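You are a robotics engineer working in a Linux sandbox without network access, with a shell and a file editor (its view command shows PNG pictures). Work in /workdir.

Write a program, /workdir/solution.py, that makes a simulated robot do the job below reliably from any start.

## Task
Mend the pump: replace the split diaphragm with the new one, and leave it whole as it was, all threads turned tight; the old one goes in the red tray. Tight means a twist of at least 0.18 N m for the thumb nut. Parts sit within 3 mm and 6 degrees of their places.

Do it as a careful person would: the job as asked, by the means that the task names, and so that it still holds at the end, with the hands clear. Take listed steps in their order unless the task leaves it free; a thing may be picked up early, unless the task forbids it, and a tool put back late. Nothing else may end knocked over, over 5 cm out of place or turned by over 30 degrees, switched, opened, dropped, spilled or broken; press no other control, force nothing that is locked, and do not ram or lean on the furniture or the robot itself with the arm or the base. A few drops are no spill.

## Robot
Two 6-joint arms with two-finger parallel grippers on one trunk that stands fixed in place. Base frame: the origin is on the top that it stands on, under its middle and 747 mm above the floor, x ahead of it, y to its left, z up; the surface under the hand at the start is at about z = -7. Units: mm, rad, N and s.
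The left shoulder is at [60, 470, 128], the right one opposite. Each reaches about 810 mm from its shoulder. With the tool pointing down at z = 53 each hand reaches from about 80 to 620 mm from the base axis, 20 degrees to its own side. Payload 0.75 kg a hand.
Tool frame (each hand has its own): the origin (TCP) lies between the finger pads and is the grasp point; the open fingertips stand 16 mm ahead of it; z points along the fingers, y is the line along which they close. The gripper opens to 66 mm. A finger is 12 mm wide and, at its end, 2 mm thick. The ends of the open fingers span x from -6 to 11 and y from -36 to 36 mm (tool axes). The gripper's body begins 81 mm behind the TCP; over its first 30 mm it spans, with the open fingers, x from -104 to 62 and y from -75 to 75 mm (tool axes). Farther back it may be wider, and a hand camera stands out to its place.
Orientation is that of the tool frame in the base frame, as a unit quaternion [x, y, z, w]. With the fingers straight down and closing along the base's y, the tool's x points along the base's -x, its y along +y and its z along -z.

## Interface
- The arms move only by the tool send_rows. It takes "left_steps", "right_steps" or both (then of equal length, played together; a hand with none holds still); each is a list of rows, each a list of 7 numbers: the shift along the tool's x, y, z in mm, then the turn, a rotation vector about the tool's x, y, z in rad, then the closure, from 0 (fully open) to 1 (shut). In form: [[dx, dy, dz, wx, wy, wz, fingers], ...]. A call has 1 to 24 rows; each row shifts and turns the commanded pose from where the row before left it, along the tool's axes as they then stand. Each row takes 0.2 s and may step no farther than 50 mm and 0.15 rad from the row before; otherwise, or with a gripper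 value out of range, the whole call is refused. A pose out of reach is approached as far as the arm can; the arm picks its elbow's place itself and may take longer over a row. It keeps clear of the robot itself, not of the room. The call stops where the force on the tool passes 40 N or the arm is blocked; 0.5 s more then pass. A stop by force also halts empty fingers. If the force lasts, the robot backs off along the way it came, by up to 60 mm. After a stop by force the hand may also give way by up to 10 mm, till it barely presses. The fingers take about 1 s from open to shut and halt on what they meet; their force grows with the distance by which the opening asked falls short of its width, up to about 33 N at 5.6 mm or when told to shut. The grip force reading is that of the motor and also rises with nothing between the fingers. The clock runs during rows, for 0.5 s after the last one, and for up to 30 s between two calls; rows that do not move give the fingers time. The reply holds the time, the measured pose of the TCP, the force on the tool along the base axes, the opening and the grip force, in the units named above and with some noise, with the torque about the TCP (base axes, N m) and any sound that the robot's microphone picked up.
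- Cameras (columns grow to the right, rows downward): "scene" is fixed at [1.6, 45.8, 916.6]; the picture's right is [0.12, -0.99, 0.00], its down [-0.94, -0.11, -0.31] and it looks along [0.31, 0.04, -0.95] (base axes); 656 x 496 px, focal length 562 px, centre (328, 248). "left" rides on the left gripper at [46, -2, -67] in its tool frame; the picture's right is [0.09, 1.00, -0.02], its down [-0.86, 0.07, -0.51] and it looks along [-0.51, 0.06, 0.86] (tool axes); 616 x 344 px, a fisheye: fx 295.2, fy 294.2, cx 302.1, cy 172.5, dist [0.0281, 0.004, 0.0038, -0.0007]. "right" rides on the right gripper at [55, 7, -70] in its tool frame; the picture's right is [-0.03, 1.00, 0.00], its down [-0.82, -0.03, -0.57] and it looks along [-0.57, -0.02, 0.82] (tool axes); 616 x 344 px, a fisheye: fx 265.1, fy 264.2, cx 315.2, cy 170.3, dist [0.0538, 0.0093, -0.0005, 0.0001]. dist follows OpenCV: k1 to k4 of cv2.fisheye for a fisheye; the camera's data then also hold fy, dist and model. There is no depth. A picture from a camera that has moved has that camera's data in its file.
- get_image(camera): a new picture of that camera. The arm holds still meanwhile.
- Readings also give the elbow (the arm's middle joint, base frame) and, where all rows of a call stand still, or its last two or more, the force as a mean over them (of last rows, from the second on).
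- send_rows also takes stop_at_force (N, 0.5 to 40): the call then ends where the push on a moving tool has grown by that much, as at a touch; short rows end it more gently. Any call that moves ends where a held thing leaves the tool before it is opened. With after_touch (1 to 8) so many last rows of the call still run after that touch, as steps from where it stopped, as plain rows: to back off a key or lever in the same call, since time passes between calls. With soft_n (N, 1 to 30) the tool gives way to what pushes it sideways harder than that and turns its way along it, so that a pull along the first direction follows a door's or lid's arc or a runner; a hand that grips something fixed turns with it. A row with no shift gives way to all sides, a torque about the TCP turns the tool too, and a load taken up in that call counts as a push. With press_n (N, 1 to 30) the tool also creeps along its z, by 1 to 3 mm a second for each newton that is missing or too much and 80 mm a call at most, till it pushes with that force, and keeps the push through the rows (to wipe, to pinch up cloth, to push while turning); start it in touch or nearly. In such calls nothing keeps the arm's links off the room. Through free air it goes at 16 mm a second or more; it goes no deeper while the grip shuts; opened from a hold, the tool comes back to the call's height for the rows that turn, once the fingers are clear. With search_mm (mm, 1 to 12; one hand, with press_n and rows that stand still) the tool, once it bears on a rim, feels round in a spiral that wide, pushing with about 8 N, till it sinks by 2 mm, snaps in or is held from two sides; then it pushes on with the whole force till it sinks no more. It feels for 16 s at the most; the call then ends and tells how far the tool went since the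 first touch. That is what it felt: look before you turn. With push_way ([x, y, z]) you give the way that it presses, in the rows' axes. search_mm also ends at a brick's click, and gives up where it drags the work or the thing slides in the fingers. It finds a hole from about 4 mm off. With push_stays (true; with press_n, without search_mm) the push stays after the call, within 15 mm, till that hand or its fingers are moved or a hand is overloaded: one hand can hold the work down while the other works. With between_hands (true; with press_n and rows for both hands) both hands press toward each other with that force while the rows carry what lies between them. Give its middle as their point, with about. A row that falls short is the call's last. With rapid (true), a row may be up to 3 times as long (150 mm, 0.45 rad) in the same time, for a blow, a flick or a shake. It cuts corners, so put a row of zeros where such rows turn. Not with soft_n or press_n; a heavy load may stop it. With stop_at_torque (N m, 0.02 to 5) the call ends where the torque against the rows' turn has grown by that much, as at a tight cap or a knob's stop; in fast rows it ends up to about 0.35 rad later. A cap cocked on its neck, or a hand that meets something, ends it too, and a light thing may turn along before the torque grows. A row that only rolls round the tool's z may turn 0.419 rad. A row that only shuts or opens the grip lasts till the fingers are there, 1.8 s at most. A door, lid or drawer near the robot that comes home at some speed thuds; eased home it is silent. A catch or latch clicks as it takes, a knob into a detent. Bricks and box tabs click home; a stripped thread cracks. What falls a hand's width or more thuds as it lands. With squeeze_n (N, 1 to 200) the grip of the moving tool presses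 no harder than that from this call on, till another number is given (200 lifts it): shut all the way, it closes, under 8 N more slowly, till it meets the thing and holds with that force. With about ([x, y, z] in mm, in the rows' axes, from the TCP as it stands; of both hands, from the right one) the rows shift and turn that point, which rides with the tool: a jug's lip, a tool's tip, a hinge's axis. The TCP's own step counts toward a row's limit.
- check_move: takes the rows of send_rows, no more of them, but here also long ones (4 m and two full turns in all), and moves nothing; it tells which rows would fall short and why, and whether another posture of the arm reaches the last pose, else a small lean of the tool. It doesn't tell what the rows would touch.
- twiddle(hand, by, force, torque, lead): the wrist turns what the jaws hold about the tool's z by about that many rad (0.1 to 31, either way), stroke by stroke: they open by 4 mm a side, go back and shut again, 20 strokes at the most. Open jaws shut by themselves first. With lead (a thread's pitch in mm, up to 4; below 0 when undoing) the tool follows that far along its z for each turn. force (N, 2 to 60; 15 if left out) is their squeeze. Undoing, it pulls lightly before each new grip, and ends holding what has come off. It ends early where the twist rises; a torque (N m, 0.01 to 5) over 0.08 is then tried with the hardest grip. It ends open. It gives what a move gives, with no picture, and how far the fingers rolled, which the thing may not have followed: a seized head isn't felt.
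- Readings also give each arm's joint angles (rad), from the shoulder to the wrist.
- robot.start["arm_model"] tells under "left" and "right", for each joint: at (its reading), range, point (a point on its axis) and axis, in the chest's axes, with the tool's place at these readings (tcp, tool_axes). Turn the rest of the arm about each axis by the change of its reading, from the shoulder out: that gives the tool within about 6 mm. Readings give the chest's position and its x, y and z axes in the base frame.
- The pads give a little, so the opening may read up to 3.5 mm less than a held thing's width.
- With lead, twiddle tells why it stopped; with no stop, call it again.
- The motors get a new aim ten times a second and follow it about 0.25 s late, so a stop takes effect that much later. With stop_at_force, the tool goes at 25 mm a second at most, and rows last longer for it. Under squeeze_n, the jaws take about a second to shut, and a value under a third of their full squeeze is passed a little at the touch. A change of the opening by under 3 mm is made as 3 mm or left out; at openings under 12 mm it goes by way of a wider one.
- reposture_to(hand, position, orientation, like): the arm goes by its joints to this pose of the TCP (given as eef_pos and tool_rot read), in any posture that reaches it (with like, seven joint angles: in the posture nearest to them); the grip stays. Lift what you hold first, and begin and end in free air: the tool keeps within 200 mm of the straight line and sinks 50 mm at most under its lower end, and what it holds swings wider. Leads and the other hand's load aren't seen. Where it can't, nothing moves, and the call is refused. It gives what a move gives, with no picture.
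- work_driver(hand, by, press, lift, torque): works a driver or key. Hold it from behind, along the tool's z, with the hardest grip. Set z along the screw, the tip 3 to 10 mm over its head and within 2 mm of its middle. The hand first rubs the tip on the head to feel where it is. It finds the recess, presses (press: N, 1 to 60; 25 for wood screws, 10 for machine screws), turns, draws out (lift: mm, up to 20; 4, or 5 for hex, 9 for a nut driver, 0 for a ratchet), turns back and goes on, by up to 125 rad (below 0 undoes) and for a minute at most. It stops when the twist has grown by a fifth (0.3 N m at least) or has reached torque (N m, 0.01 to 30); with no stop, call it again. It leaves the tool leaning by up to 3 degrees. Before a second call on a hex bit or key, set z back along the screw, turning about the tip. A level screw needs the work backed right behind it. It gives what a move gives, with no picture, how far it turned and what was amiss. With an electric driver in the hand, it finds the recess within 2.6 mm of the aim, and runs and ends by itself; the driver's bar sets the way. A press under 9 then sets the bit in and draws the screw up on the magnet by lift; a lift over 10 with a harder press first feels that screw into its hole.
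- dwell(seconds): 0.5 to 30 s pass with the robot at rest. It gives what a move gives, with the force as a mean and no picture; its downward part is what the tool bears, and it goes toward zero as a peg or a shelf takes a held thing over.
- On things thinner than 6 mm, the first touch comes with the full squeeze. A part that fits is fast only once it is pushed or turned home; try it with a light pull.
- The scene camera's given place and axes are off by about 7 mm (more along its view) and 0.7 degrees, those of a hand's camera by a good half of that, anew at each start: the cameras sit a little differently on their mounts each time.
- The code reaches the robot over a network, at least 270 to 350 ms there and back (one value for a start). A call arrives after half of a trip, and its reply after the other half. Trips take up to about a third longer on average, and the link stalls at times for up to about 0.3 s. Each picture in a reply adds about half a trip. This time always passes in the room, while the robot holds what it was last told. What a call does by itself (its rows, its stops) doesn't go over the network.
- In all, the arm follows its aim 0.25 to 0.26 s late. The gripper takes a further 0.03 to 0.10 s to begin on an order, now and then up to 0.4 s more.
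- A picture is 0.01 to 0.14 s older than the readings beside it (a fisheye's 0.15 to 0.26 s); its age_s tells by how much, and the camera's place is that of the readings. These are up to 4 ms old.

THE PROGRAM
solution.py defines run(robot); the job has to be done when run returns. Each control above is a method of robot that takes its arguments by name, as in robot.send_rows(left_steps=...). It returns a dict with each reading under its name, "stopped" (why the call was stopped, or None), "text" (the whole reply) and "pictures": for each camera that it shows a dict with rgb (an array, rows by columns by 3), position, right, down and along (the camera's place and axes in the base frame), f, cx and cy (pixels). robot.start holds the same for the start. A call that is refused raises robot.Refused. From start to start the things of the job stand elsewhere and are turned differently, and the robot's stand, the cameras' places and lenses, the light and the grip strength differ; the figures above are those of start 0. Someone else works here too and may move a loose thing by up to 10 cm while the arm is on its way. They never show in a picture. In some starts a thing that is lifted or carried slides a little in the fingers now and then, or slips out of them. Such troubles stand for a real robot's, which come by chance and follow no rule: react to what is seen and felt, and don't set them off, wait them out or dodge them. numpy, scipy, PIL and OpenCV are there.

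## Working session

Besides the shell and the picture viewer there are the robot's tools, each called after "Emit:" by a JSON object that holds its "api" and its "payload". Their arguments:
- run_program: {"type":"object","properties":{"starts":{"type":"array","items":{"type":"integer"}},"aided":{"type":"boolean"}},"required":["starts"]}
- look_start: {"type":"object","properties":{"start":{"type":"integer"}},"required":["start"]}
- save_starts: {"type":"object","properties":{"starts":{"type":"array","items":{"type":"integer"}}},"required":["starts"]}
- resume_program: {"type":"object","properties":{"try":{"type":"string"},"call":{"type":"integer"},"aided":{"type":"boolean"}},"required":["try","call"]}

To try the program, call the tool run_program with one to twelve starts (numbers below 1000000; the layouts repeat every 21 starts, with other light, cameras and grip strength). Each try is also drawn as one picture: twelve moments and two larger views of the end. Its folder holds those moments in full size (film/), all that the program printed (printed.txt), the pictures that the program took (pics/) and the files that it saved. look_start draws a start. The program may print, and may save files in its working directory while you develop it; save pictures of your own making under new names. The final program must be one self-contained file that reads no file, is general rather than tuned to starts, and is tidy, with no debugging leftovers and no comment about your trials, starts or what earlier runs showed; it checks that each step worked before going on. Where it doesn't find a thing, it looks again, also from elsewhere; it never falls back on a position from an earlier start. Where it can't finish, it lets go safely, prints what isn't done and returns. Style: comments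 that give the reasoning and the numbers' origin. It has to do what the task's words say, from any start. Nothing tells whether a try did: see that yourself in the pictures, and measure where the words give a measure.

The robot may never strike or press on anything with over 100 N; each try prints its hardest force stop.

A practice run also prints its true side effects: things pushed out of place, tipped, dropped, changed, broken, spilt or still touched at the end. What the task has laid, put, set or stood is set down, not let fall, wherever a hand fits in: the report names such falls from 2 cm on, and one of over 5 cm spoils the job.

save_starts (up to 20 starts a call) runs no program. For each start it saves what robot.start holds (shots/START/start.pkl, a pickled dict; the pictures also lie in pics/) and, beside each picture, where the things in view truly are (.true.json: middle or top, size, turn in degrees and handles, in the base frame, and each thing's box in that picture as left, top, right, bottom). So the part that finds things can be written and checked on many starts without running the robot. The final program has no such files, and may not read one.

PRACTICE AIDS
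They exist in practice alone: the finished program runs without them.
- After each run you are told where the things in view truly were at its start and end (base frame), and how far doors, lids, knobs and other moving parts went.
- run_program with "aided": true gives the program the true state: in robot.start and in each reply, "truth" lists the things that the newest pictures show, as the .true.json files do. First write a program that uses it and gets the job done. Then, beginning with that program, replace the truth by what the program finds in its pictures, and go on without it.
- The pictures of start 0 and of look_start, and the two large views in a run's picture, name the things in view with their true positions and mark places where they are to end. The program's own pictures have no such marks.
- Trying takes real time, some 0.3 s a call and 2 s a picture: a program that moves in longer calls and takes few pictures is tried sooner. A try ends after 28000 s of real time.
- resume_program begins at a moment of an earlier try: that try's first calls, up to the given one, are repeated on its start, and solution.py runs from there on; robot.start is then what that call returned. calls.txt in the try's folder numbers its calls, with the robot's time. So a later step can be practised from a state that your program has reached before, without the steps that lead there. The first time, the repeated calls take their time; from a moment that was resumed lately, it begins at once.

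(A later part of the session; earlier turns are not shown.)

```bash
cd /workdir && ls && ls src dev runs | tail -120 && wc -l src/*
```

```text
bak
dev
pics
runs
shots
solution.py
src
src_old
start0
view
026_start17
027_start17
028_start17
029_start17
030_start17
031_start0
031_start1
031_start10
031_start11
031_start2
031_start3
031_start4
031_start5
031_start6
031_start7
031_start8
031_start9
032_start1
032_start12
032_start13
032_start14
032_start15
032_start16
032_start17
032_start18
032_start19
033_start0
034_start0
035_start0
035_start1
037_start0
037_start1
037_start17
037_start9
038_start0
039_start0
040_start0
041_start0
042_start22
042_start3
042_start4
042_start5
042_start7
042_start8
043_start4
043_start8
044_start3
044_start4
044_start7
045_start22
045_start3
045_start4
045_start5
045_start8
045_start9
046_start2
047_start10
047_start12
047_start22
048_start12
049_start10
050_start21
050_start22
050_start23
050_start31
050_start33
050_start9
052_start207
052_start21
052_start27
052_start31
052_start32
052_start36
053_start36
054_start205
054_start213
054_start217
054_start218
054_start34
054_start35
054_start38
054_start40
055_start34
056_start205
057_start420
057_start421
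057_start422
057_start423
057_start424
057_start425
057_start426
057_start427
057_start428
057_start429
057_start434
057_start439
058_start441
058_start444
058_start445
058_start446
058_start448
058_start450
058_start453
058_start454
059_start434
060_start434
061_start434
062_start444
063_start450

src:
00_head.py
10_geom.py
20_shape.py
30_parts.py
40_world.py
45_search.py
50_arm.py
60_hand.py
70_job.py
     8 src/00_head.py
   113 src/10_geom.py
   233 src/20_shape.py
    82 src/30_parts.py
   391 src/40_world.py
   115 src/45_search.py
   321 src/50_arm.py
   294 src/60_hand.py
   708 src/70_job.py
  2265 total
```

```bash
cd /workdir && cat src/70_job.py | sed -n 1,360p
```

```text
# ---------------------------------------------------------------- the job

COARSE = 3
SPOTS = GROUND[::COARSE, ::COARSE]  # where a thing might be set down
FREE = 0.15                        # N m as read: friction in the wrist alone makes up to 0.1
FIRM = 0.24                        # the 0.18 asked, and that friction's usual 0.06
TIGHT = 0.33                       # what is aimed at; the pads slip at about 0.4, which spares the thread
HOVER = 2.5                        # mm over its entry at which a part is lined up
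# Where a part is tried next if it does not go in; the narrowest fit forgives 0.6 mm.
PROBES = [(0, 0)] + [(r * np.cos(a), r * np.sin(a)) for r, n in ((0.9, 5), (1.7, 6)) for a in np.arange(n) * 2 * np.pi / n]
# Where the other hand's fingertips can hold the pump down meanwhile, always within its feet: on the
# other nut, the roof, the deck, or the lever where that is borne from below.
HOLDS = {**{name: [(-np.sign(stud) * x, y, ROOF + z) for x, y, z in ((60, 0, 13), (56, 12, 0), (56, -12, 0), (42, 0, 0))]
            for name, stud in STUDS.items()},
         "keeper": [(-21, 0, 42), (0, 0, 42)],
         "old diaphragm": [(x, y, DECK) for x in (-33, 24) for y in (-12, -5, 5, 12)] + [(43, 0, 48.9)]}


def excess(a, b):
    return np.maximum(a - b, 0)


class Job:
    def __init__(self, robot):
        self.robot, self.world = robot, World()
        self.hands = [Hand(robot, self.world, side) for side in ("left", "right")]
        self.world.add("stand", STAND, "table", np.eye(4), scaled=False)
        self.bare = self.taken_from = None
        self.stubborn = set()                             # parts that have been pulled at once already

    # ------------------------------------------------------------ finding things

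    def overview(self):
        return self.world.photograph(self.robot, "scene")

    def nearest(self, point):
        return min(self.hands, key=lambda hand: hand.radius(point))

    def spot(self, picture, name):
        """Lays a thing where the scene camera most likely shows it."""
        T = next(self.world.candidates(picture, name, (300, 100), 900), None)
        if T is None:
            self.world.lost.add(name)
        else:
            self.world.lay(name, T, 6)
        return T

    def looks_at(self, place, *how):
        hand = self.nearest(place[:3, 3])
        if not hand.other.load:
            hand.other.rest()
        if not hand.load and hand.closure > 0:
            hand.open()
        return hand.views(place[:3, 3] + [0, 0, 12], *how)

    def inspect(self, name, place):
        """Looks at what may be a part from three sides, low enough to see its profile."""
        pictures = list(self.looks_at(place, (190, 190, 200), (0.55, 0.95)))
        return bool(pictures) and self.world.examine(pictures, name, place)

    def is_on_pins(self, name):
        """Looks whether a part has stayed on its pins, or fallen back onto them."""
        pictures = list(self.looks_at(self.world.seat(name), (170, 170, 180), (0.4, 0.9)))
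        seen = name == "cover" or sum(self.world.recognise(picture, "pump") for picture in pictures)
        return bool(seen and pictures) and self.world.on_pins(pictures, name)

    def find(self, name, **options):
        """Looks for a thing where it was, then where the scene camera suggests, then all over."""
        world, was, tried = self.world, self.world.pose(name), []
        is_small = name not in ("pump", "cover", "tray")
        at_pump = name not in ("pump", "tray") and world.distance(was[None, :3, 3], ["pump"])[0] < 60

        def places():
            yield was
            for hand in self.hands:
                hand.rest()
            yield from list(world.candidates(self.overview(), name, (300, 100), 900))
            yield from (at(x, y) for x in (200, 370, 20) for y in (130, -100, 300, -260, 480))

        def shows(picture, place):
            if not is_small:
                return world.recognise(picture, name, place, **options)
            fresh = list(world.candidates(picture, name, place[:2, 3], 2 * MOVED, skip=tried))      # it may roll far
            if at_pump and place is was:
                fresh += world.candidates(picture, name, world.pose("pump")[:2, 3], 90, world.top_of_pump, tried + fresh)
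            tried.extend(fresh)
            return any(self.inspect(name, T) for T in fresh)

        found = (at_pump and self.is_on_pins(name) or (is_small or at_pump) and self.inspect(name, was)
                 or any(shows(picture, place) for place in places() for picture in self.looks_at(place, (220, 270))))
        if found or name in world.on("pump"):             # what is nowhere else has not left the pump
            world.lost.discard(name)
        if not found:
            raise Failed(f"the {name} is nowhere to be seen")

    def find_lost(self):
        for name in sorted(self.world.lost & set(PARTS), reverse=True):      # the pump first
            self.find(name)

    def calibrate(self, hand):
        """Learns where a hand's camera and fingertips truly are, from its fingers and the pump."""
        world = self.world
        if hand.calibrated:
            return
        hand.other.rest()
        hand.open(30)
        plain = (picture for place in self.parking("cover", [hand]) for picture in hand.views(place[:3, 3], [200], (0, 0.4)))
        if not any(world.see_fingers(picture) for picture in plain):
            raise Failed(f"the {hand.side} camera does not show its fingers")
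        hand.open()
        world.see_fingers(hand.look())
        seen = 0
        for picture in hand.views(carry(world.pose("pump"), [0, 0, ROOF]), (210, 170, 150, 190, 150, 170, 150, 210, 240)):
            seen += world.recognise(picture, "pump", shift=12, enough=0.78)
            if seen == 6:
                break
        if seen < 3:
            world.lost.add("pump")
            raise Failed(f"the {hand.side} camera does not show the pump")
        hand.calibrated = True

    def survey(self):
        world, unknown = self.world, at(-900, yaw=-np.pi / 2)
        for hand in self.hands:
            hand.fold_away()
        world.add("leaflet", LEAFLET, "table", unknown, scaled=False)
        world.add("tray", TRAY, "table", unknown, scaled=False)
        for name, part in PARTS.items():
            loose = name in ("pump", "new diaphragm")
            world.add(name, part.shape, "table" if loose else "pump", unknown if loose else at(*part.seat))
        for name in STUDS:                                # a nut may sit short of tight
            world.thread(name, 1, 1.5)
        picture = self.overview()
        self.spot(picture, "leaflet")
        first_seen = self.spot(picture, "pump")
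        self.map_out(picture)
        world.add("wall", WALL, "table", Plan(world, picture).far_edge(), scaled=False)
        self.find("pump", shift=15, enough=0.78)
        self.calibrate(self.fitter("pump"))
        if first_seen is not None and np.linalg.norm((world.pose("pump") - first_seen)[:2, 3]) < 40:
            world.scene_error += (world.pose("pump") - first_seen)[:2, 3]
        self.map_out(picture)

    def map_out(self, picture):
        for name in ("leaflet", "tray", "new diaphragm"):
            self.spot(picture, name)
        cluttered, seen = Plan(self.world, picture).cluttered()
        self.bare = seen & ~cluttered

    def free_places(self, name, need, cost, yaws):
        """Poses for a thing with `need` mm of bare table round its middle line, the cheapest first."""
        world = self.world
        own = [name] + world.on(name) if name in world.on("table") else []
        points = np.pad(SPOTS.reshape(-1, 2), ((0, 0), (0, 1)), constant_values=world.table + 8)

        def distance(names):
            return world.distance(points, names).reshape(SPOTS.shape[:2])

        def cramped(free):
            free = free[::COARSE, ::COARSE] | (distance(own) < 15)
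            return excess(need, COARSE * CELL * cv2.distanceTransform(free.astype(np.uint8), cv2.DIST_L2, 3))

        cost = (cost + 50 * excess(need, distance(set(world.on("table")) - set(own)))
                + 15 * cramped(self.bare) + 5 * cramped(~Plan(world, self.overview()).cluttered()[0])
                + 2 * excess(90, distance(["stand", "leaflet", "wall"])))  # these are tall, and the hand is wide
        # A long thing is as badly placed as the worst point along it.
        half = int(abs(PARTS[name].holes[0]) * 0.85 / COARSE / CELL)
        costs = np.zeros((len(yaws),) + cost.shape)
        for i, yaw in enumerate(yaws):
            line = np.zeros((2 * half + 1,) * 2, np.uint8)
            line[tuple(np.round(half + np.outer([np.cos(yaw), np.sin(yaw)], range(-half, half + 1))).astype(int))] = 1
            costs[i] = cv2.dilate(cost, line)
        for _ in range(50):
            i, *cell = np.unravel_index(costs.argmin(), costs.shape)
            yield at(*SPOTS[tuple(cell)], world.table, yaws[i])
            costs[i, np.linalg.norm(SPOTS - SPOTS[tuple(cell)], axis=2) < 35] = np.inf

    def parking(self, name, hands):
        """Places near the pump but out of the way, and well within reach and view lest someone move the part."""
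        need = PARTS[name].across / 2 + 35                # the open fingers reach out so far
        to_pump = cdist(SPOTS.reshape(-1, 2), carry(self.world.pose("pump"), np.outer([-50, 0, 50], [1, 0, 0]))[:, :2])
        to_pump = to_pump.min(1).reshape(SPOTS.shape[:2])
        cost = to_pump + 5 * excess(need + 85, to_pump) + 4 * excess(50, SPOTS[..., 0])
        for out in (hand.radius(SPOTS) for hand in hands):
            cost += 10 * excess(240, out) + 2 * excess(out, 470) + 10 * excess(out, 550) + 99 * excess(out, 630)
        return self.free_places(name, need, cost, [0] if PARTS[name].is_round else ALL_ROUND[:12])

    # ------------------------------------------------------------ choosing hands and grips

    def grasps(self, name, leans=(0,)):
        """Tool poses in a part's frame, leaning about a point 4 mm up the pads. The tips' middle is
        2.5 mm off the tool's axis, about which a nut has to turn."""
        middle = self.world.handle(name)[1] @ at(z=4)
        tips = at(0 if name in STUDS else -2.5, 0, 4 - TIP)
        return np.array([middle @ frame(pointing(yaw, lean), 0) @ tips
                         for yaw in (ALL_ROUND if PARTS[name].is_round else (0, np.pi)) for lean in leans])

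    def best_grasp(self, hand, name, goal=None):
        """The handiest grasp of a part, if there is any, that also serves where the part is to go."""
        if goal is not None and self.world.is_overturned(name):
            return None
        leans = [0] if name in STUDS else [0, 0.3, -0.3]
        if goal is None:
            leans = np.outer([1, -1], np.arange(0, tilt_of(self.world.pose(name)) + 0.8, 0.15)).ravel()
        grasps = self.grasps(name, leans)

        def rate(T):
            merit = hand.rate(T @ grasps, hand.opening_for(name), [name] + self.world.on(name))
            return np.where(abs((T @ grasps)[:, 2, 1]) < 0.15, merit, -np.inf).reshape(-1, len(leans))   # tips level

        rating = rate(self.world.pose(name)) - 60 * excess(np.abs(leans), STEEPEST)
        if goal is not None:
            rating += rate(goal).max(0) if PARTS[name].is_round else rate(goal)
        return grasps[rating.argmax()] if rating.max() > -np.inf else None

    def pick(self, hand, name, goal=None):
        grasp = self.best_grasp(hand, name, goal)
        if grasp is None:
            raise Failed(f"the {hand.side} hand can't get at the {name}")
        hand.other.rest()
        hand.reach_for(name, grasp, hand.opening_for(name))
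        hand.lift(name, hand.take_hold(name, grasp))

    def drag(self, name):
        """Draws a part that the fingers can't get round toward open table, with their shut tips on its top."""
        world, T = self.world, self.world.pose(name)
        points = carry(T, Shape(MARKS[name][:1]).points() * world.size)
        top = np.r_[points.mean(0)[:2], points[:, 2].max()]
        ways = 35 * np.c_[np.cos(ALL_ROUND), np.sin(ALL_ROUND), 0 * ALL_ROUND]
        way = ways[world.distance(T[:3, 3] + ways, set(world.on("table")) - {name}).argmax()]
        poses = np.array([frame(leaning(yaw, lean, roll), top) @ at(-3, 0, -TIP)
                          for yaw in ALL_ROUND[::2] for lean in (0, 0.3, 0.6) for roll in ALL_ROUND[::3]])
        for hand in self.hands:
            rating = hand.rate(poses, 0, [name]) + hand.rate(at(*way) @ poses, 0, [name])
            if rating.max() > -np.inf:
                hand.other.rest()
                hand.reach_for(name, inv(T) @ at(z=5) @ poses[rating.argmax()], 0)
                hand.touch_down(5)
                hand.move(at(*way[:2], -4) @ hand.pose, step=2, learn=0)
                hand.back_off()
                return world.lost.add(name)
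        raise Failed(f"no hand can get at the {name}")

    def park(self, name, hand):
        """Sets a loose part down afresh, within reach of a hand; tells whether it could be gripped."""
        helper = next((helper for helper in (hand, hand.other) if self.best_grasp(helper, name) is not None), None)
        if helper:
            self.pick(helper, name)
            helper.set_down(self.parking(name, {hand, helper}))
        return bool(helper)

    def fetch(self, hand, name, goal):
        """Gets a loose part into a hand. What lies awkwardly or overturned is first put right."""
        for _ in range(5):
            if self.best_grasp(hand, name, goal) is not None:
                break
            if not self.park(name, hand):
                self.drag(name)
            self.find_lost()
        self.pick(hand, name, goal)

    def holds(self, hand, name):
        """The poses in which a hand can hold the pump down for work on a part, and its balls there."""
        world = self.world
        spots = carry(world.pose("pump"), np.array(HOLDS[name]) * world.size)
        poses = np.array([frame(leaning(hand.bearing(spot) + way, lean, roll), spot) @ at(-3, 0, -TIP)
                          for spot in spots[world.distance(spots, ["pump"] + world.on("pump")) < 2]
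                          for way in np.arange(-2, 2.1, 0.4) for lean in (0.3, 0.55, 0.8) for roll in ALL_ROUND[::2]])
        _, balls, room = hand.room_to_work(poses, 0, ())
        return poses[room > 2], balls[room > 2]

    def team(self, name):
        """The best way for one hand to pull or turn a part while the other holds the pump down."""
        world, plans, is_nut = self.world, [], name in STUDS
        grasps = self.grasps(name, (0,) if is_nut else (0, 0.3, -0.3, 0.55, -0.55))
        poses = world.pose(name) @ grasps
        for worker in self.hands:
            q, balls, room = worker.room_to_work(poses, worker.opening_for(name), [name])
            works, (holds, holding) = np.flatnonzero(room > 1.5), self.holds(worker.other, name)
            if not (len(works) and len(holds)):
                continue
            apart = np.zeros((len(grasps), len(holds)))
            apart[works] = gaps_between(balls[works], holding)
            # The share of the push that counts against the pull, about whichever feet the pump tips.
            spots, pulled = carry(inv(world.pose("pump")) @ holds, [[3, 0, TIP]])[:, 0, :2], PARTS[name].seat[:2]
            leverage = np.min([(FEET + way * spots) / (FEET + way * np.array(pulled)) for way in (-1, 1)], axis=(0, 2))
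            for i in works:
                # Upright hands are best, and a nut wants room for long strokes.
                liking = -20 * (1 + holds[:, 2, 2]) - 50 * (1 + grasps[i, 2, 2]) + 2 * min(room[i], 5)
                if is_nut:
                    stroke = sum(np.where((apart < MARGIN + 6) & (roll > roll[i]), roll, np.pi).min(0)
                                 for roll in (q[:, 5:], -q[:, 5:]))
                    liking += 6 * stroke - 999 * (stroke < 1.5)
                else:
                    liking += 30 * leverage - 999 * (leverage < 0.42) * (name in self.stubborn)
                few = np.argsort(-np.minimum(apart[i], 50) - liking)[:50]
                gaps = gaps_between(swept(balls[[i]], poses[[i]], (35, 70), () if is_nut else (30, 60)),
                                    swept(holding[few], holds[few], (50,), ()))[0]
                crossed = (holding[few, WRIST, 1] - balls[i, WRIST, 1]) * worker.pivots[0, 1] > 0
                merit = np.minimum(gaps, 25) + liking[few] - 999 * (gaps < 10) - 10 * crossed
                if merit.max() > -500:
                    plans.append((merit.max(), worker, grasps[i], inv(world.pose("pump")) @ holds[few[merit.argmax()]]))
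                    plans[-1] += (gaps[merit.argmax()], stroke[few[merit.argmax()]] if is_nut else 0)  #DEV
        if not plans:
            return None
        b = max(plans, key=lambda plan: plan[0]); log("team", name, b[1].side, b[0], b[4], b[5], np.arccos(-b[2][2, 2]), np.arccos(-b[3][2, 2]), carry(b[3], [3, 0, TIP]))  #DEV
        return max(plans, key=lambda plan: plan[0])[1:4]

    def hold_for(self, name):
        """Holds the pump down, and puts the other hand's open fingers round a part."""
        self.make_room({name: ()})
        worker, grasp, hold = self.team(name)
        holder = worker.other
        worker.rest()
        holder.reach_for("pump", at(z=5) @ hold, 0, within=2.2)
        holder.move(self.world.pose("pump") @ at(z=-1) @ hold, step=2, learn=0)
        holder.press(HOLD_DOWN)
        self.world.loosen("pump", shift=1.5, turn=0.015)
        worker.reach_for(name, grasp, worker.opening_for(name))
        return worker, grasp

    def end_hold(self, holder):
        holder.back_off(60)
        self.world.loosen("pump", shift=1.5, turn=0.015)

    def suits(self, place, tasks):
        """Whether the hands could team up for each task (a part: those gone before it) at a place."""
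        world, memory = self.world, self.world.remember()
        world.lay("pump", place, 1)
        able = True
        for name, gone in tasks.items():
            world.things = {other: thing for other, thing in world.things.items() if other not in gone}
            able = able and self.team(name) is not None
        world.recall(memory)
        return able

    def carry_pump(self, places, tasks):
        """Takes the pump to the first of some places that a hand can bring it to and that suits."""
        for place in places:
            ends = np.array([self.world.pose("pump"), place])[:, :3, 3]
            able = [hand for hand in self.hands if self.best_grasp(hand, "pump", place) is not None]
            if able and self.suits(place, tasks):
                hand = min(able, key=lambda hand: hand.radius(ends).max())
                log("move pump", place[:2, 3], np.degrees(heading(place)))  #DEV
                self.calibrate(hand)
                self.pick(hand, "pump", place)
                return hand.set_down([place])
        raise Failed("there is no place to carry the pump to")

    def make_room(self, tasks):
        """Carries the pump to where both hands can get at it, unless they can where it stands."""
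        if not self.suits(self.world.pose("pump"), tasks):
            between_arms = np.linalg.norm(SPOTS - (220, 50), axis=2)
            yaws = np.radians([-60, -75, -45, -20, -90, -160])
            if self.taken_from is None:
                self.taken_from = self.world.pose("pump")
            self.carry_pump(self.free_places("pump", 45, between_arms, yaws), tasks)

    def get_ready(self):
```

```bash
cd /workdir && cat src/70_job.py | sed -n 360,710p
```

```text
    def get_ready(self):
        self.make_room({"far nut": (), "near nut": (), "keeper": (*STUDS, "cover"), "old diaphragm": ("keeper", "lever")})
        for hand in self.hands:
            self.calibrate(hand)
        self.find("new diaphragm")

    def put_back(self):
        """Returns the pump to where it stood, or as near as a hand can, if it had to be carried off."""
        if self.taken_from is not None:
            shifts = [(0, 0)] + [(22 * np.cos(way), 22 * np.sin(way)) for way in ALL_ROUND[::3]]
            self.carry_pump([at(*self.taken_from[:2, 3] + shift, self.world.table, heading(self.taken_from) + turn)
                             for turn in (0, -0.22, 0.22) for shift in shifts], {})

    # ------------------------------------------------------------ the nuts

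    def strokes(self, hand, name, way):
        """Grips a nut again and again, the wrist wound back; yields the grip and the room to turn."""
        world, gone, unseen = self.world, 0.0, None
        while gone < 2 * np.pi * (THREAD / PITCH + 5):    # five turns to spare
            hand.open(hand.opening_for(name))
            hand.roll(-way * hand.free_roll(-way))
            stroke = hand.free_roll(way)
            if stroke < 0.7:
                raise Failed(f"there is no room to turn the {name}")
            if unseen is None or unseen > np.pi:
                world.thread(name, world.raised(name) + way * (unseen or 0) / (2 * np.pi) * PITCH, 1.2)
                hand.watch(name)
                world.thread(name, world.raised(name), 0.7)
                unseen = 0.0
            grasp = at(yaw=heading(inv(hand.grip(name)))) @ self.grasps(name)[0]
            hand.settle(world.pose(name) @ grasp, 1.6)
            log("spin", gone, stroke, world.raised(name))  #DEV
            yield hand.take_hold(name, grasp), stroke
            gone, unseen = gone + stroke, unseen + stroke
        raise Failed(f"the {name} does not get to the end of its thread")

    def turn(self, hand, angle, torque):
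        """Turns a nut until it resists with some torque; tells whether it did."""
        stopped = hand.roll(angle, speed=0.24, stop_at_torque=torque)["stopped"]
        if stopped:                                       # a stop ends the other hand's push too
            hand.other.press(HOLD_DOWN)
        return bool(stopped)

    def unscrew(self, hand, name):
        """Turns a nut off its thread, and a turn more, in which it just spins. Returns the grip."""
        to_go = None
        for grip, stroke in self.strokes(hand, name, 1):
            raised = self.world.raised(name)
            if to_go is None or raised < THREAD - 2:      # higher up, the picture can't tell if it is off
                to_go = 2 * np.pi * (excess(THREAD, raised) / PITCH + 1)
            to_go -= stroke
            if raised < THREAD - 2:
                hand.roll(stroke)
            elif self.turn(hand, stroke, 0.1):            # one that binds at the thread's end is not forced
                return grip
            if to_go < 0:
                return grip

    def tighten(self, hand, name):
        """Runs a nut down and pulls it tight in small steps. Returns the greatest twist."""
        peaks, seated = [], False
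        for _, stroke in self.strokes(hand, name, -1):
            if not seated:
                seated = self.turn(hand, -stroke, 0.08) or hand.twist > FREE
                continue
            peak = 0.0
            for _ in range(6):                            # slipping any longer, the nut works out of the pads
                if peak < TIGHT:
                    hand.roll(-0.1, speed=0.05)
                    peak = max(peak, hand.twist)
            seated = peak > FREE
            if seated:
                peaks.append(peak)
            if peak >= TIGHT or len(peaks) == 4:          # each new grip slips at another twist
                return max(peaks)

    # ------------------------------------------------------------ taking off and putting on

    def fitter(self, name):
        return self.nearest(self.world.seat(name)[:3, 3])

    def take_off(self, name):
        world = self.world
        if name in HOLDS and name in world.on("pump"):
            hand, grasp = self.hold_for(name)
            grip = self.unscrew(hand, name) if name in STUDS else hand.take_hold(name, grasp)
            self.stubborn.add(name)
            hand.lift(name, grip)
            self.end_hold(hand.other)
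            if name != "old diaphragm":
                hand.set_down(self.parking(name, {hand, self.fitter(name)}))
        elif world.distance(world.points(name), ["pump"] + list(set(world.on("pump")) - {name})).min() < 25:
            # It sits loose in the pump, or has fallen where it is in the way.
            if not self.park(name, self.fitter(name)) and name in world.on("pump"):
                raise Failed(f"no hand can get at the {name}")

    def look_inside(self):
        """Only with the cover off does it show which end of the pump is which."""
        world, hand = self.world, self.fitter("lever")
        hand.open()

        def turn_round():
            for name in ("pump", "cover"):
                world.lay(name, world.pose(name) @ at(yaw=np.pi), 2)

        def share(picture, turn):
            memory = world.remember()
            if turn:
                turn_round()
            found = sum(world.see(picture, name) for name in ("pump", "keeper", "lever"))
            world.recall(memory)
            return found

        for picture in hand.views(carry(world.pose("pump"), [0, 0, DECK]), (220, 200, 240)):
            lead = share(picture, True) - share(picture, False)
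            if lead > 0.6:
                turn_round()
                if self.taken_from is not None:
                    self.taken_from = self.taken_from @ at(yaw=np.pi)
            if abs(lead) > 0.6:
                return
        world.lost.add("pump")
        raise Failed("the pump's works are not to be seen")

    def throw_out(self, name):
        world = self.world
        self.find("tray")
        places = [world.pose("tray") @ at(x, y, 4) for x in (0, -18, 18) for y in (0, -10, 10)]
        hand = next((hand for hand in self.hands if hand.load), None)
        if hand and hand.choose_place(places) is None:
            hand.set_down(self.parking(name, self.hands))
        if not (hand and hand.load):
            hand = self.nearest(places[0][:3, 3])
            self.fetch(hand, name, places[0])
        hand.other.rest()
        hand.set_down(places, "tray")
        self.find("tray")
        self.find_lost()
        if (abs(inv(world.pose("tray")) @ world.pose(name))[:2, 3] > (45, 35)).any():
            raise Failed(f"the {name} has missed the tray")

    def line_up(self, hand, name, yaw, offset):
        """Brings the load to hover just over its pins, by what the camera shows of both."""
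        world, part = self.world, PARTS[name]
        entry = at(*np.r_[part.seat[:2], part.entry] * world.size + [*offset, 0], yaw)
        for tries in (2, 3, 3, 3):
            q = hand.joints_for(world.pose("pump") @ entry @ inv(hand.grip(name)))
            q = q - HOVER * hand.downward(q)
            holes = carry(hand.grip(name), np.outer(part.holes, [world.size, 0, 0]))
            if tries > 2 and hand.is_at(q, holes, 0.6):
                return
            hand.home_in(q, holes, 0.5, tries)
            picture = hand.look()
            hand.check_load(picture)
            if name != "cover":                           # that hides the pump
                world.recognise(picture, "pump", enough=0.55)

    def insert(self, hand, name):
        """Gets the load started on its pins."""
        world, part = self.world, PARTS[name]
        yaws = ALL_ROUND if part.is_round else np.zeros(1)
        poses = turned(world.seat(name), yaws) @ inv(hand.grip(name))
        rating = hand.rate(poses, hand.opening_for(name), ())
        if name in STUDS:                                 # start where the wrist has most of a turn left
            rating = np.where(rating > -np.inf, -abs(hand.solve(poses)[0] @ hand.rolling - 2.5), rating)
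        else:                                             # the camera sees most looking along the pump
            rating += 2 * np.cos(yaws)
        if rating.max() == -np.inf:
            raise Failed(f"the {hand.side} hand can't bring the {name} to its place")
        yaw = yaws[rating.argmax()]

        def over(height):
            return world.pose("pump") @ at(*np.r_[part.seat[:2], height] * world.size, yaw) @ inv(hand.grip(name))

        def come_over():
            hand.go(hand.within_reach(over(STUD_TOP + MARGIN)))
            picture, was = hand.look(), world.seat(name)
            hand.check_load(picture)
            seen = name != "cover" and world.recognise(picture, "pump", enough=0.55)
            return seen and np.linalg.norm((world.seat(name) - was)[:3, 3]) < 10

        if name == "cover" or not come_over():            # the load hides the pump, or that has been moved
            self.find("pump", enough=0.55)
            come_over()
        hand.move(over(part.entry + 8), step=8)
        for offset in PROBES:
            self.line_up(hand, name, yaw, offset)
            log("probe", offset, world.in_pump(name))  #DEV
            hand.sink(world.size * (world.in_pump(name)[2] - part.entry) + 5)
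            if name in STUDS and world.in_pump(name)[2] > part.entry - 2.5:
                hand.press(3)                             # turning under a light push, it finds the stud
                hand.roll(-3.0, speed=0.24)
                hand.press(0)
            log("sunk", world.in_pump(name) - [0, 0, part.entry])  #DEV
            if world.in_pump(name)[2] < part.entry - (1.2 if name in PUSH_FITS else 2.5):
                return over
            hand.sink(-8)
            hand.move(over(part.entry + 8))
            world.loosen("pump", shift=0.4, turn=0.003)
        raise Failed(f"the {name} does not go over its pins")

    def let_go(self, hand, name):
        self.world.loosen("pump", shift=1.5, turn=0.015)
        hand.press(0)
        hand.open(hand.opening_for(name))
        hand.back_off(60)

    def bring(self, name):
        """Fetches a part and starts it on its pins."""
        hand = self.fitter(name)
        hand.other.rest()
        if name == "cover" or name in STUDS:              # these hide their studs, so look beforehand
            hand.open()
            for x in STUDS.values() if name == "cover" else [STUDS[name]]:
                for picture in hand.views(carry(self.world.pose("pump"), [0.7 * x, 0, ROOF]), (140, 140), slant=(0, 0.3)):
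                    if self.world.recognise(picture, "pump") and name in STUDS:
                        self.world.see(picture, "pump")
        self.fetch(hand, name, self.world.seat(name))
        return hand, self.insert(hand, name)

    def slide_on(self, name):
        hand, over = self.bring(name)
        hand.move(over(PARTS[name].seat[2] + 1), step=3, learn=0)
        hand.touch_down(self.world.in_pump(name)[2] - PARTS[name].seat[2])
        log("down", self.world.in_pump(name))  #DEV
        if self.world.in_pump(name)[2] > PARTS[name].seat[2] + 2.5:
            raise Failed(f"the {name} does not go all the way down")
        self.world.put(name, "pump", at(*PARTS[name].seat), shift=0.5, turn=0.008)
        self.let_go(hand, name)

    def snap_on(self, name):
        world = self.world

        def pushed_home(hand, forces):
            for force in forces:
                if "snap" not in hand.heard:
                    hand.press(force)
            return "snap" in hand.heard

        hand = self.fitter(name)
        hand.heard = ""
        if name not in world.on("pump"):
            hand, _ = self.bring(name)
            grip = hand.grip(name)
            world.put(name, "pump", at(*PARTS[name].seat), shift=0.1)
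            if not pushed_home(hand, (5, 10, 15)) and np.hypot(*(hand.pose @ grip - world.seat(name))[:2, 3]) > 4:
                world.put(name, hand.side, grip, shift=(1, 0.3), lift=1, tilt=(0, 0.05))
                raise Failed(f"the {name} has skidded off its seat")
            self.let_go(hand, name)
        if "snap" not in hand.heard:
            # The pads slide before a tight one snaps, so the tips push on its top, astride any stem.
            top, width = (13.5, 0) if name == "keeper" else (10.4, 13)
            grasps = at(z=top + 10 - PARTS[name].tips) @ self.grasps(name)
            hand.reach_for(name, grasps[hand.rate(world.pose(name) @ grasps, width, [name]).argmax()], width)
            hand.touch_down(8)
            snapped = pushed_home(hand, (10, 18, 22, 26))
            proud = (carry(hand.pose, [0, 0, TIP]) - world.pose(name)[:3, 3])[2] - top * world.size
            log("proud", proud)  #DEV
            hand.back_off(60)
            world.loosen("pump", shift=1.5, turn=0.015)
            if not snapped and not -2 < proud < 1.5:
                raise Failed(f"the {name} does not snap home")

    def screw_on(self, name):
        world = self.world
        if name not in world.on("pump"):
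            hand, _ = self.bring(name)
            world.thread(name, THREAD, 1.0)
            self.let_go(hand, name)
        hand, _ = self.hold_for(name)                     # or the nut would take the light pump round
        twist = self.tighten(hand, name)
        hand.open(hand.opening_for(name))
        hand.back_off()
        world.thread(name, 0.5, 1.5)
        hand.watch(name)
        self.end_hold(hand.other)
        log("tight", twist, world.raised(name))  #DEV
        if twist < FIRM or world.raised(name) > 2:
            raise Failed(f"the {name} does not come tight")

    # ------------------------------------------------------------ the whole

    def steps(self):
        return [("find the things", self.survey),
                ("get both hands to the pump", self.get_ready),
                *((f"take the {name} off", partial(self.take_off, name)) for name in (*STUDS, "cover")),
                ("look into the pump", self.look_inside),
                *((f"take the {name} out", partial(self.take_off, name)) for name in ("keeper", "lever", "old diaphragm")),
                ("put the old diaphragm in the tray", partial(self.throw_out, "old diaphragm")),
                ("fit the new diaphragm", partial(self.snap_on, "new diaphragm")),
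                ("fit the lever", partial(self.slide_on, "lever")),
                ("fit the keeper", partial(self.snap_on, "keeper")),
                ("fit the cover", partial(self.slide_on, "cover")),
                *((f"screw the {name} tight", partial(self.screw_on, name)) for name in STUDS),
                ("put the pump back", self.put_back)]

    def free_hands(self):
        """After a mishap: lets go of what is fast, sets down what is loose, and draws back."""
        for hand in sorted(self.hands, key=lambda hand: hand.pressing):
            if hand.load:
                hand.draw_clear()
            elif not hand.is_resting:
                if hand.closure == 1 and hand.width > EMPTY:
                    hand.open(hand.width + PLAY)
                hand.back_off(60)
        for hand in sorted(self.hands, key=lambda hand: bool(hand.load)):
            if hand.load:                                 # not just here, in case something lies below
                self.bare &= np.linalg.norm(GROUND - hand.pose[:2, 3], axis=2) > 30
                hand.set_down(self.parking(hand.load, [hand]))

    def attempt(self, step):
        """Does a step, starting it afresh after each mishap. Returns what stopped it, if anything."""
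        troubles = []
        for hand in self.hands:
            hand.mishaps = ()
        while len(troubles) < 8 and all(troubles.count(trouble) < 5 for trouble in troubles):
            try:
                if troubles:
                    self.free_hands()
                self.find_lost()
                step()
                return None
            except (Failed, self.robot.Refused) as error:
                log("FAILED", error)  #DEV
                troubles.append(str(error))
                if "nowhere" not in troubles[-1]:         # the step's part may be anywhere now
                    self.world.lost.update(getattr(step, "args", ()))
                for hand in self.hands:
                    hand.mishaps += (hand.q,)
        return troubles[-1]

    def work(self, steps):
        for i, (title, step) in enumerate(steps):
            log("step", self, title)  #DEV
            trouble = self.attempt(step)
            if trouble:
                print(f"Could not {title}: {trouble}.")
                print("Not done:", "; ".join(title for title, _ in steps[i:]))
                self.attempt(self.free_hands)
                break
        else:
            print("The pump is mended, both nuts are tight, and the old diaphragm is in the tray.")
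        for hand in self.hands:
            self.attempt(hand.rest)


def run(robot):
    job = Job(robot)
    job.work(job.steps())
```

```bash
cd /workdir && cat src/60_hand.py
```

```text
# ---------------------------------------------------------------- getting about and handling things

MARGIN = 12.0                      # kept from everything on the way: moves end up to 5 mm off
STEEPEST = 0.6                     # rad that the hand can always lean with its tips on the table
HOLD_DOWN = 12.0                   # N on the pump; friction in the joints adds about half as much
PLAY = 16.0                        # how much wider than a part the fingers open


def turned(T, turns):
    return np.array([T @ at(yaw=turn) for turn in turns])


def swept(balls, poses, backs, rises):
    """Balls together with copies of them drawn back along the fingers, and raised."""
    shifts = [0 * poses[:, :3, 2]] + [-back * poses[:, :3, 2] for back in backs] + [[[0, 0, rise]] for rise in rises]
    return np.hstack([balls + np.pad(shift, ((0, 0), (0, 1)))[:, None] for shift in shifts])


class Hand(Arm):
    """An arm that keeps clear of things, looks for them, picks them up and sets them down."""

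    calibrated = False
    mishaps = ()                   # the joint readings at which the present step has gone wrong

    def rim(self):
        """Points all over the load, in the tool frame."""
        return carry(inv(self.pose), np.vstack([self.world.points(name)[::7] for name in self.world.on(self.side)]))

    def clearance(self, q, ignore=()):
        """The room round the hand and its load at each of a stack of joint readings."""
        balls = self.balls(q)
        if self.load:
            rim = carry(self.true_chain(q)[0], self.rim())
            balls = np.hstack([balls, np.pad(rim, ((0, 0), (0, 0), (0, 1)))])
        return np.minimum(self.world.room(balls, ignore), gaps_between(balls, self.other.balls(self.other.q))[:, 0])

    def free_roll(self, way):
        """How far the wrist can roll one way over the pump, within its range and clear of the rest."""
        angles = np.arange(0.1, 6.4, 0.1)
        q = self.q + way * angles[:, None] * self.rolling
        room = self.clearance(q, ["pump"] + self.world.on("pump"))
        least = np.where(angles < 1, min(MARGIN / 2, room[0] - 1), MARGIN - 2)     # it may start in a narrow place
        free = (way * q @ self.rolling < self.limits[5, 1] - 0.25) & (room > least)
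        return angles[free.argmin()] - 0.1

    def room_to_work(self, poses, width, ignore):
        """For each working pose: its joints, its balls, and the room there and on the way in and out."""
        q, ok = self.solve(poses, planning=True)
        ok &= self.solve(at(z=20) @ poses, q, planning=True)[1]
        balls, room = self.balls(q, width), np.full(len(q), -np.inf)
        if ok.any():
            fingers, body = (swept(some, poses[ok], (15, 30, 50), (15, 30))
                             for some in np.split(balls[ok], [2 * len(FINGER_BALLS)], axis=1))
            # The fingers work close to things, and what lies just under their tips is no obstacle.
            room[ok] = np.minimum(self.world.room(fingers + [0, 0, 5, 0], ignore), self.world.room(body) - 8)
        for failed in self.mishaps:                       # another posture may do better
            room = np.where(abs(q - failed).max(1) < 0.3, np.minimum(room, 2.2), room)
        return q, balls, room

    def rate(self, poses, width, ignore):
        """How good each working pose is: enough room, upright, the wrist not rolled far."""
        q, _, room = self.room_to_work(poses, width, ignore)
        merit = np.minimum(room, 5) - 0.3 * q[:, 5] ** 2 - 40 * (1 + poses[:, 2, 2])
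        return np.where(room > 1, merit, -np.inf)

    def within_reach(self, T):
        """T, with the tips swung outward as far as it takes for the arm to reach it."""
        axis = rot([0, 0, self.bearing(T[:3, 3])]) @ [0, -1, 0]
        poses = np.array([frame(rot(lean * axis) @ T[:3, :3], T[:3, 3]) for lean in np.arange(0, 0.9, 0.08)])
        return poses[self.solve(poses)[1].argmax()]

    def go(self, T, polite=False):
        """Travels to T, no higher than need be, so that a load that slips has not far to fall."""
        ends = self.pose, T
        here, there = self.clearance(np.array([self.q, self.joints_for(T)]))
        enough = min(MARGIN, here, max(there, 4)) - 1.5
        top = max(end[2, 3] for end in ends)
        detours = [[]] + [[at(z=top + rise - end[2, 3]) @ end for end in ends if top + rise > end[2, 3]]
                          for rise in (0, 20, 45, 80)]
        # Near the other hand there is no room to turn, so it may have to step aside first.
        asides = [at(130 * np.cos(way), 130 * np.sin(way), rise) for rise in (30, 110) for way in np.arange(8) * np.pi / 4]
        detours += [[aside @ end for end in some] for aside in asides for some in (ends[:1], ends[1:], ends)]
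        for via in detours:
            via = [self.within_reach(stop) for stop in via] + [T]
            q, ok = self.solve(via)
            if ok.all() and self.clearance(q).min() > enough:
                path = self.route(via, 25 if self.load else 40)
                if self.clearance(np.linspace([self.q] + path[:-1], path, 4)[1:].reshape(-1, 6)).min() > enough:
                    return self.play(path)
        if polite or self.other.pressing or self.other.is_resting:
            raise Failed(f"the {self.side} hand finds no clear way")
        self.other.go(self.other.resting, polite=True)
        return self.go(T, polite=True)

    @property
    def resting(self):
        """Off to the side and high up, where the arm hides nothing from the scene camera."""
        side = np.sign(self.pivots[0, 1])
        return frame(pointing(0.5 * side), [260, 580 * side, 230])

    @property
    def is_resting(self):
        return np.linalg.norm((self.pose - self.resting)[:3, 3]) < 40

    def rest(self):
        if not self.is_resting:
            self.go(self.resting)

    def fold_away(self):
        """To rest while nothing is known of the room: in toward the shoulder first, then round."""
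        goal = self.joints_for(self.resting)
        folded = np.r_[self.q[0], goal[1:]]
        self.play([*np.linspace(self.q, folded, 7)[1:], *np.linspace(folded, goal, 13)[1:]])

    def views(self, point, distances, slant=(0, 0.75)):
        """Pictures of a point: from the handiest place, then each from a place unlike the others."""
        asides = (-0.9, 0.9) if self.load else (0,)       # a load hides the middle of the picture
        tools = [(leaning(self.bearing(point) + way, lean, roll), unit(np.array([-0.3, aside, 0.95])))
                 for way in np.radians(np.arange(0, 360, 45)) for lean in (0.1, 0.3, 0.55, 0.8)
                 for roll in np.arange(-np.pi, 3, np.pi / 8) for aside in asides]
        tools = [(R, R @ sight) for R, sight in tools if slant[0] <= np.arccos(-(R @ sight)[2]) < slant[1]]
        weights, been = np.array([0, 0, 0, 2.5, 2.5, 1]), []
        for distance in distances:
            poses = np.array([frame(R, point - R @ self.mount[:3, 3] - distance * sight) for R, sight in tools])
            q, ok = self.solve(poses, planning=True)
            ok &= poses[:, 2, 3] > self.world.table + 95  # over what isn't known yet, such as a cloth
            if ok.any():
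                ok[ok] = self.clearance(q[ok]) > 2 * MARGIN
            if ok.any():
                merit = -0.2 * abs(q - self.q)[:, 5] - 3 * (1 + poses[:, 2, 2])
                if been:
                    merit += np.minimum(cdist(q * weights, np.array(been) * weights).min(1), 1.5)
                self.go(poses[np.where(ok, merit, -np.inf).argmax()])
                been.append(self.q)
                yield self.look()

    def watch(self, name):
        """Looks at a thing, or at the pump if it is part of that; fails if it has been moved."""
        name = "pump" if name in self.world.on("pump") else name
        picture, was = self.look(), self.world.pose(name)
        if self.load:
            self.check_load(picture)
        # Close up, few of the pump's edges may show; where it has gone, under 0.3 of them seem to.
        if not (self.world.recognise(picture, name) or name == "pump" and self.world.see_whole(picture, name) > 0.4):
            self.world.lost.add(name)
            raise Failed(f"the {name} is not where it was")
        change = inv(was) @ self.world.pose(name)
        if np.hypot(*change[:2, 3]) > 20 or np.linalg.norm(rotvec(change[:3, :3])) > 0.2:
            raise Failed(f"the {name} has moved")
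        return picture

    def grip(self, name):
        return inv(self.pose) @ self.world.pose(name)

    def opening_for(self, name):
        return min(WIDEST, self.world.handle(name)[0] + PLAY)

    def reach_for(self, name, grasp, width, within=1.4):
        """Comes in along the fingers to a pose given in a thing's frame, looking on the way."""
        def target(back):
            return self.within_reach(self.world.pose(name) @ grasp @ at(z=-back))

        self.open(width)
        self.go(target(70))
        self.watch(name)
        self.move(target(22), step=12)
        self.watch(name)
        self.move(target(0), step=6)
        self.settle(target(0), within)

    def pinch(self, name):
        self.open(0)
        if name in self.world.on("pump"):
            self.world.loosen("pump", shift=1.5, turn=0.015)
        give = np.inf if "diaphragm" in name else 5       # rubber squashes; the pads give by up to 3.5 mm
        if self.width < EMPTY or not -give < self.width - self.world.handle(name)[0] < 3:
            self.world.lost |= {name} - set(self.world.on("pump"))
            raise Failed(f"the fingers have missed the {name}")

    def take_hold(self, name, grasp):
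        """Shuts on a part, and tells how it will sit in the hand: the pads centre and square it."""
        grip, planned = self.grip(name), inv(grasp)[:3, :3]
        if PARTS[name].is_round:                          # its y may as well be the line of the fingers
            spin = rot([0, 0, np.arctan2(-grasp[0, 1], grasp[1, 1])])
            grip[:3, :3], planned = grip[:3, :3] @ spin, planned @ spin
        self.pinch(name)
        grip[1, 3] = inv(grasp)[1, 3]
        return frame(rot(rotvec(grip[:3, :3] @ planned.T) * [0, 1, 0]) @ planned, grip[:3, 3])

    def lift(self, name, grip):
        """Draws what the fingers hold straight up, off its pins or its seat."""
        world, start, before, in_pump = self.world, self.pose, self.world.remember(), name in self.world.on("pump")
        self.heard = self.other.heard = ""
        # The soft joints make 0.6 N of each mm, and a push fit may take 25 N.
        for pull in (25,) if not in_pump else (14, 26, 38, 50) if name in PUSH_FITS else (16,):
            if pull > 25 and "pop" not in self.heard + self.other.heard:
                self.other.press(HOLD_DOWN + pull / 5)
            self.move(self.within_reach(at(z=pull) @ start), step=3, learn=0)
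            if self.pose[2, 3] - start[2, 3] > 9:
                break
        is_free, slid = self.pose[2, 3] - start[2, 3] > 7 and self.width > EMPTY, 0.0
        if is_free:
            world.put(name, self.side, grip, shift=(1, 0.3), lift=0.5, tilt=0.01, turn=0.02 * (not PARTS[name].is_round))
            picture = self.look()
            self.check_load(picture)
            # What has slid toward the tips is taken afresh, unless it would not find its pins again.
            slid = (self.grip(name) - grip)[2, 3]
            is_free = slid < 4 or in_pump and world.in_pump(name)[2] > PARTS[name].entry
            if in_pump and is_free:
                world.loosen("pump", shift=1.5, turn=0.015)
                # Unless the part is free, the light pump comes up with it and is not seen in its place.
                is_free = "pop" in self.heard + self.other.heard or name == "cover" or world.see_whole(picture, "pump") > 0.45
        if not is_free:
            world.recall(before)
            if self.width > EMPTY:
                self.move(at(z=max(slid, 0)) @ start, step=3, learn=0)
            raise Failed(f"the {name} does not come up with the fingers")
        world.lost.discard(name)
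        self.draw_clear()

    def draw_clear(self):
        """Rises with the load until that is above the table, and above the pump if it is over that."""
        foot = self.world.in_pump(self.load)
        over_pump = self.load != "pump" and abs(foot[0]) < 100 and abs(foot[1]) < 50
        height = self.world.table + (STUD_TOP * self.world.size + MARGIN if over_pump else 25)
        rise = height - self.world.pose(self.load)[2, 3]
        if rise > 0:
            self.move(self.within_reach(at(z=rise) @ self.pose), step=8)

    def check_load(self, picture):
        """Sees where the load is in the fingers: as before, slid down between the pads, or pushed askew.
        One picture can't tell these well apart, so the plainest that fits is taken."""
        world, name = self.world, self.load
        world.loosen(name, shift=(0.15, 0.03), lift=0.1)
        before = world.remember()
        best, kept = world.see_whole(picture, name), world.remember()
        for shift, lift, tilt in ((0.4, 4, 0.02), (3, 3, 0.12)):
            if best < 0.85:
                world.recall(before)
                world.loosen(name, shift=(shift, 0.1), lift=lift, tilt=(0, tilt))
                share = world.see_whole(picture, name)
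                if share > max(best + 0.12, 0.6):
                    best, kept = share, world.remember()
        world.recall(kept)

    def back_off(self, distance=45):
        if self.pressing:
            self.press(0)
        self.move(self.within_reach(self.pose @ at(z=-distance)), step=10)

    def choose_place(self, places):
        """The first of some places that has room for the load and for the hand, if any has."""
        name, grip = self.load, self.grip(self.load)
        # What was picked up lying over is turned as far as the hand can lean, and tips the rest of the way.
        lean, axis = np.pi - tilt_of(grip), unit(np.cross([0, 0, 1], grip[2, :3]))
        tilts = sorted({max(lean - most, 0) for most in STEEPEST + np.arange(0, 0.5, 0.07)})
        for spot, tilt in ((spot, tilt) for spot in places for tilt in tilts):
            stance = self.world.resting(name, rot(tilt * axis))
            ways = [spot] if name == "pump" else turned(spot, ALL_ROUND if PARTS[name].is_round else [0, np.pi]) @ stance
            poses = ways @ inv(grip)
            rating = self.rate(poses, self.opening_for(name), ())
            gap = self.world.distance(carry(at(z=6) @ poses[0], self.rim()), self.world.on("table")).min()
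            if rating.max() > -np.inf and gap > 4:
                return ways[rating.argmax()]
        return None

    def set_down(self, places, into=None):
        world, name, place, width = self.world, self.load, self.choose_place(places), self.opening_for(self.load)
        if place is None:
            raise Failed(f"there is no room to set the {name} down")
        # It stays high until the place has been seen, for someone may have put a thing there.
        height = np.clip((world.pose(name) - place)[2, 3], 30, STUD_TOP + MARGIN)
        self.go(self.within_reach(at(z=height) @ place @ inv(self.grip(name))))
        if into:
            self.watch(into)
        else:
            picture = self.look()
            self.check_load(picture)
            below = Plan(world, picture).cluttered()[0][np.linalg.norm(GROUND - place[:2, 3], axis=2) < 30]
            log("place", place[:3, 3], below.mean())  #DEV
            if below.mean() > 0.2:
                raise Failed(f"something lies where the {name} was to go")
        self.move(at(z=4) @ place @ inv(self.grip(name)), step=10)
        if not self.touch_down((world.pose(name) - place)[2, 3]):
            raise Failed(f"the {name} does not come down on the table")
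        log("ground", (world.pose(name) - place)[2, 3])  #DEV
        self.press(0)
        self.open(max(width, self.width + PLAY))
        world.lay(name, world.pose(name), 1.5)
        world.loosen(name, lift=4 * bool(into))
        self.back_off()
        if not world.see_whole(self.look(), name) > 0.7 or tilt_of(place) > 0.2:
            world.lost.add(name)
```

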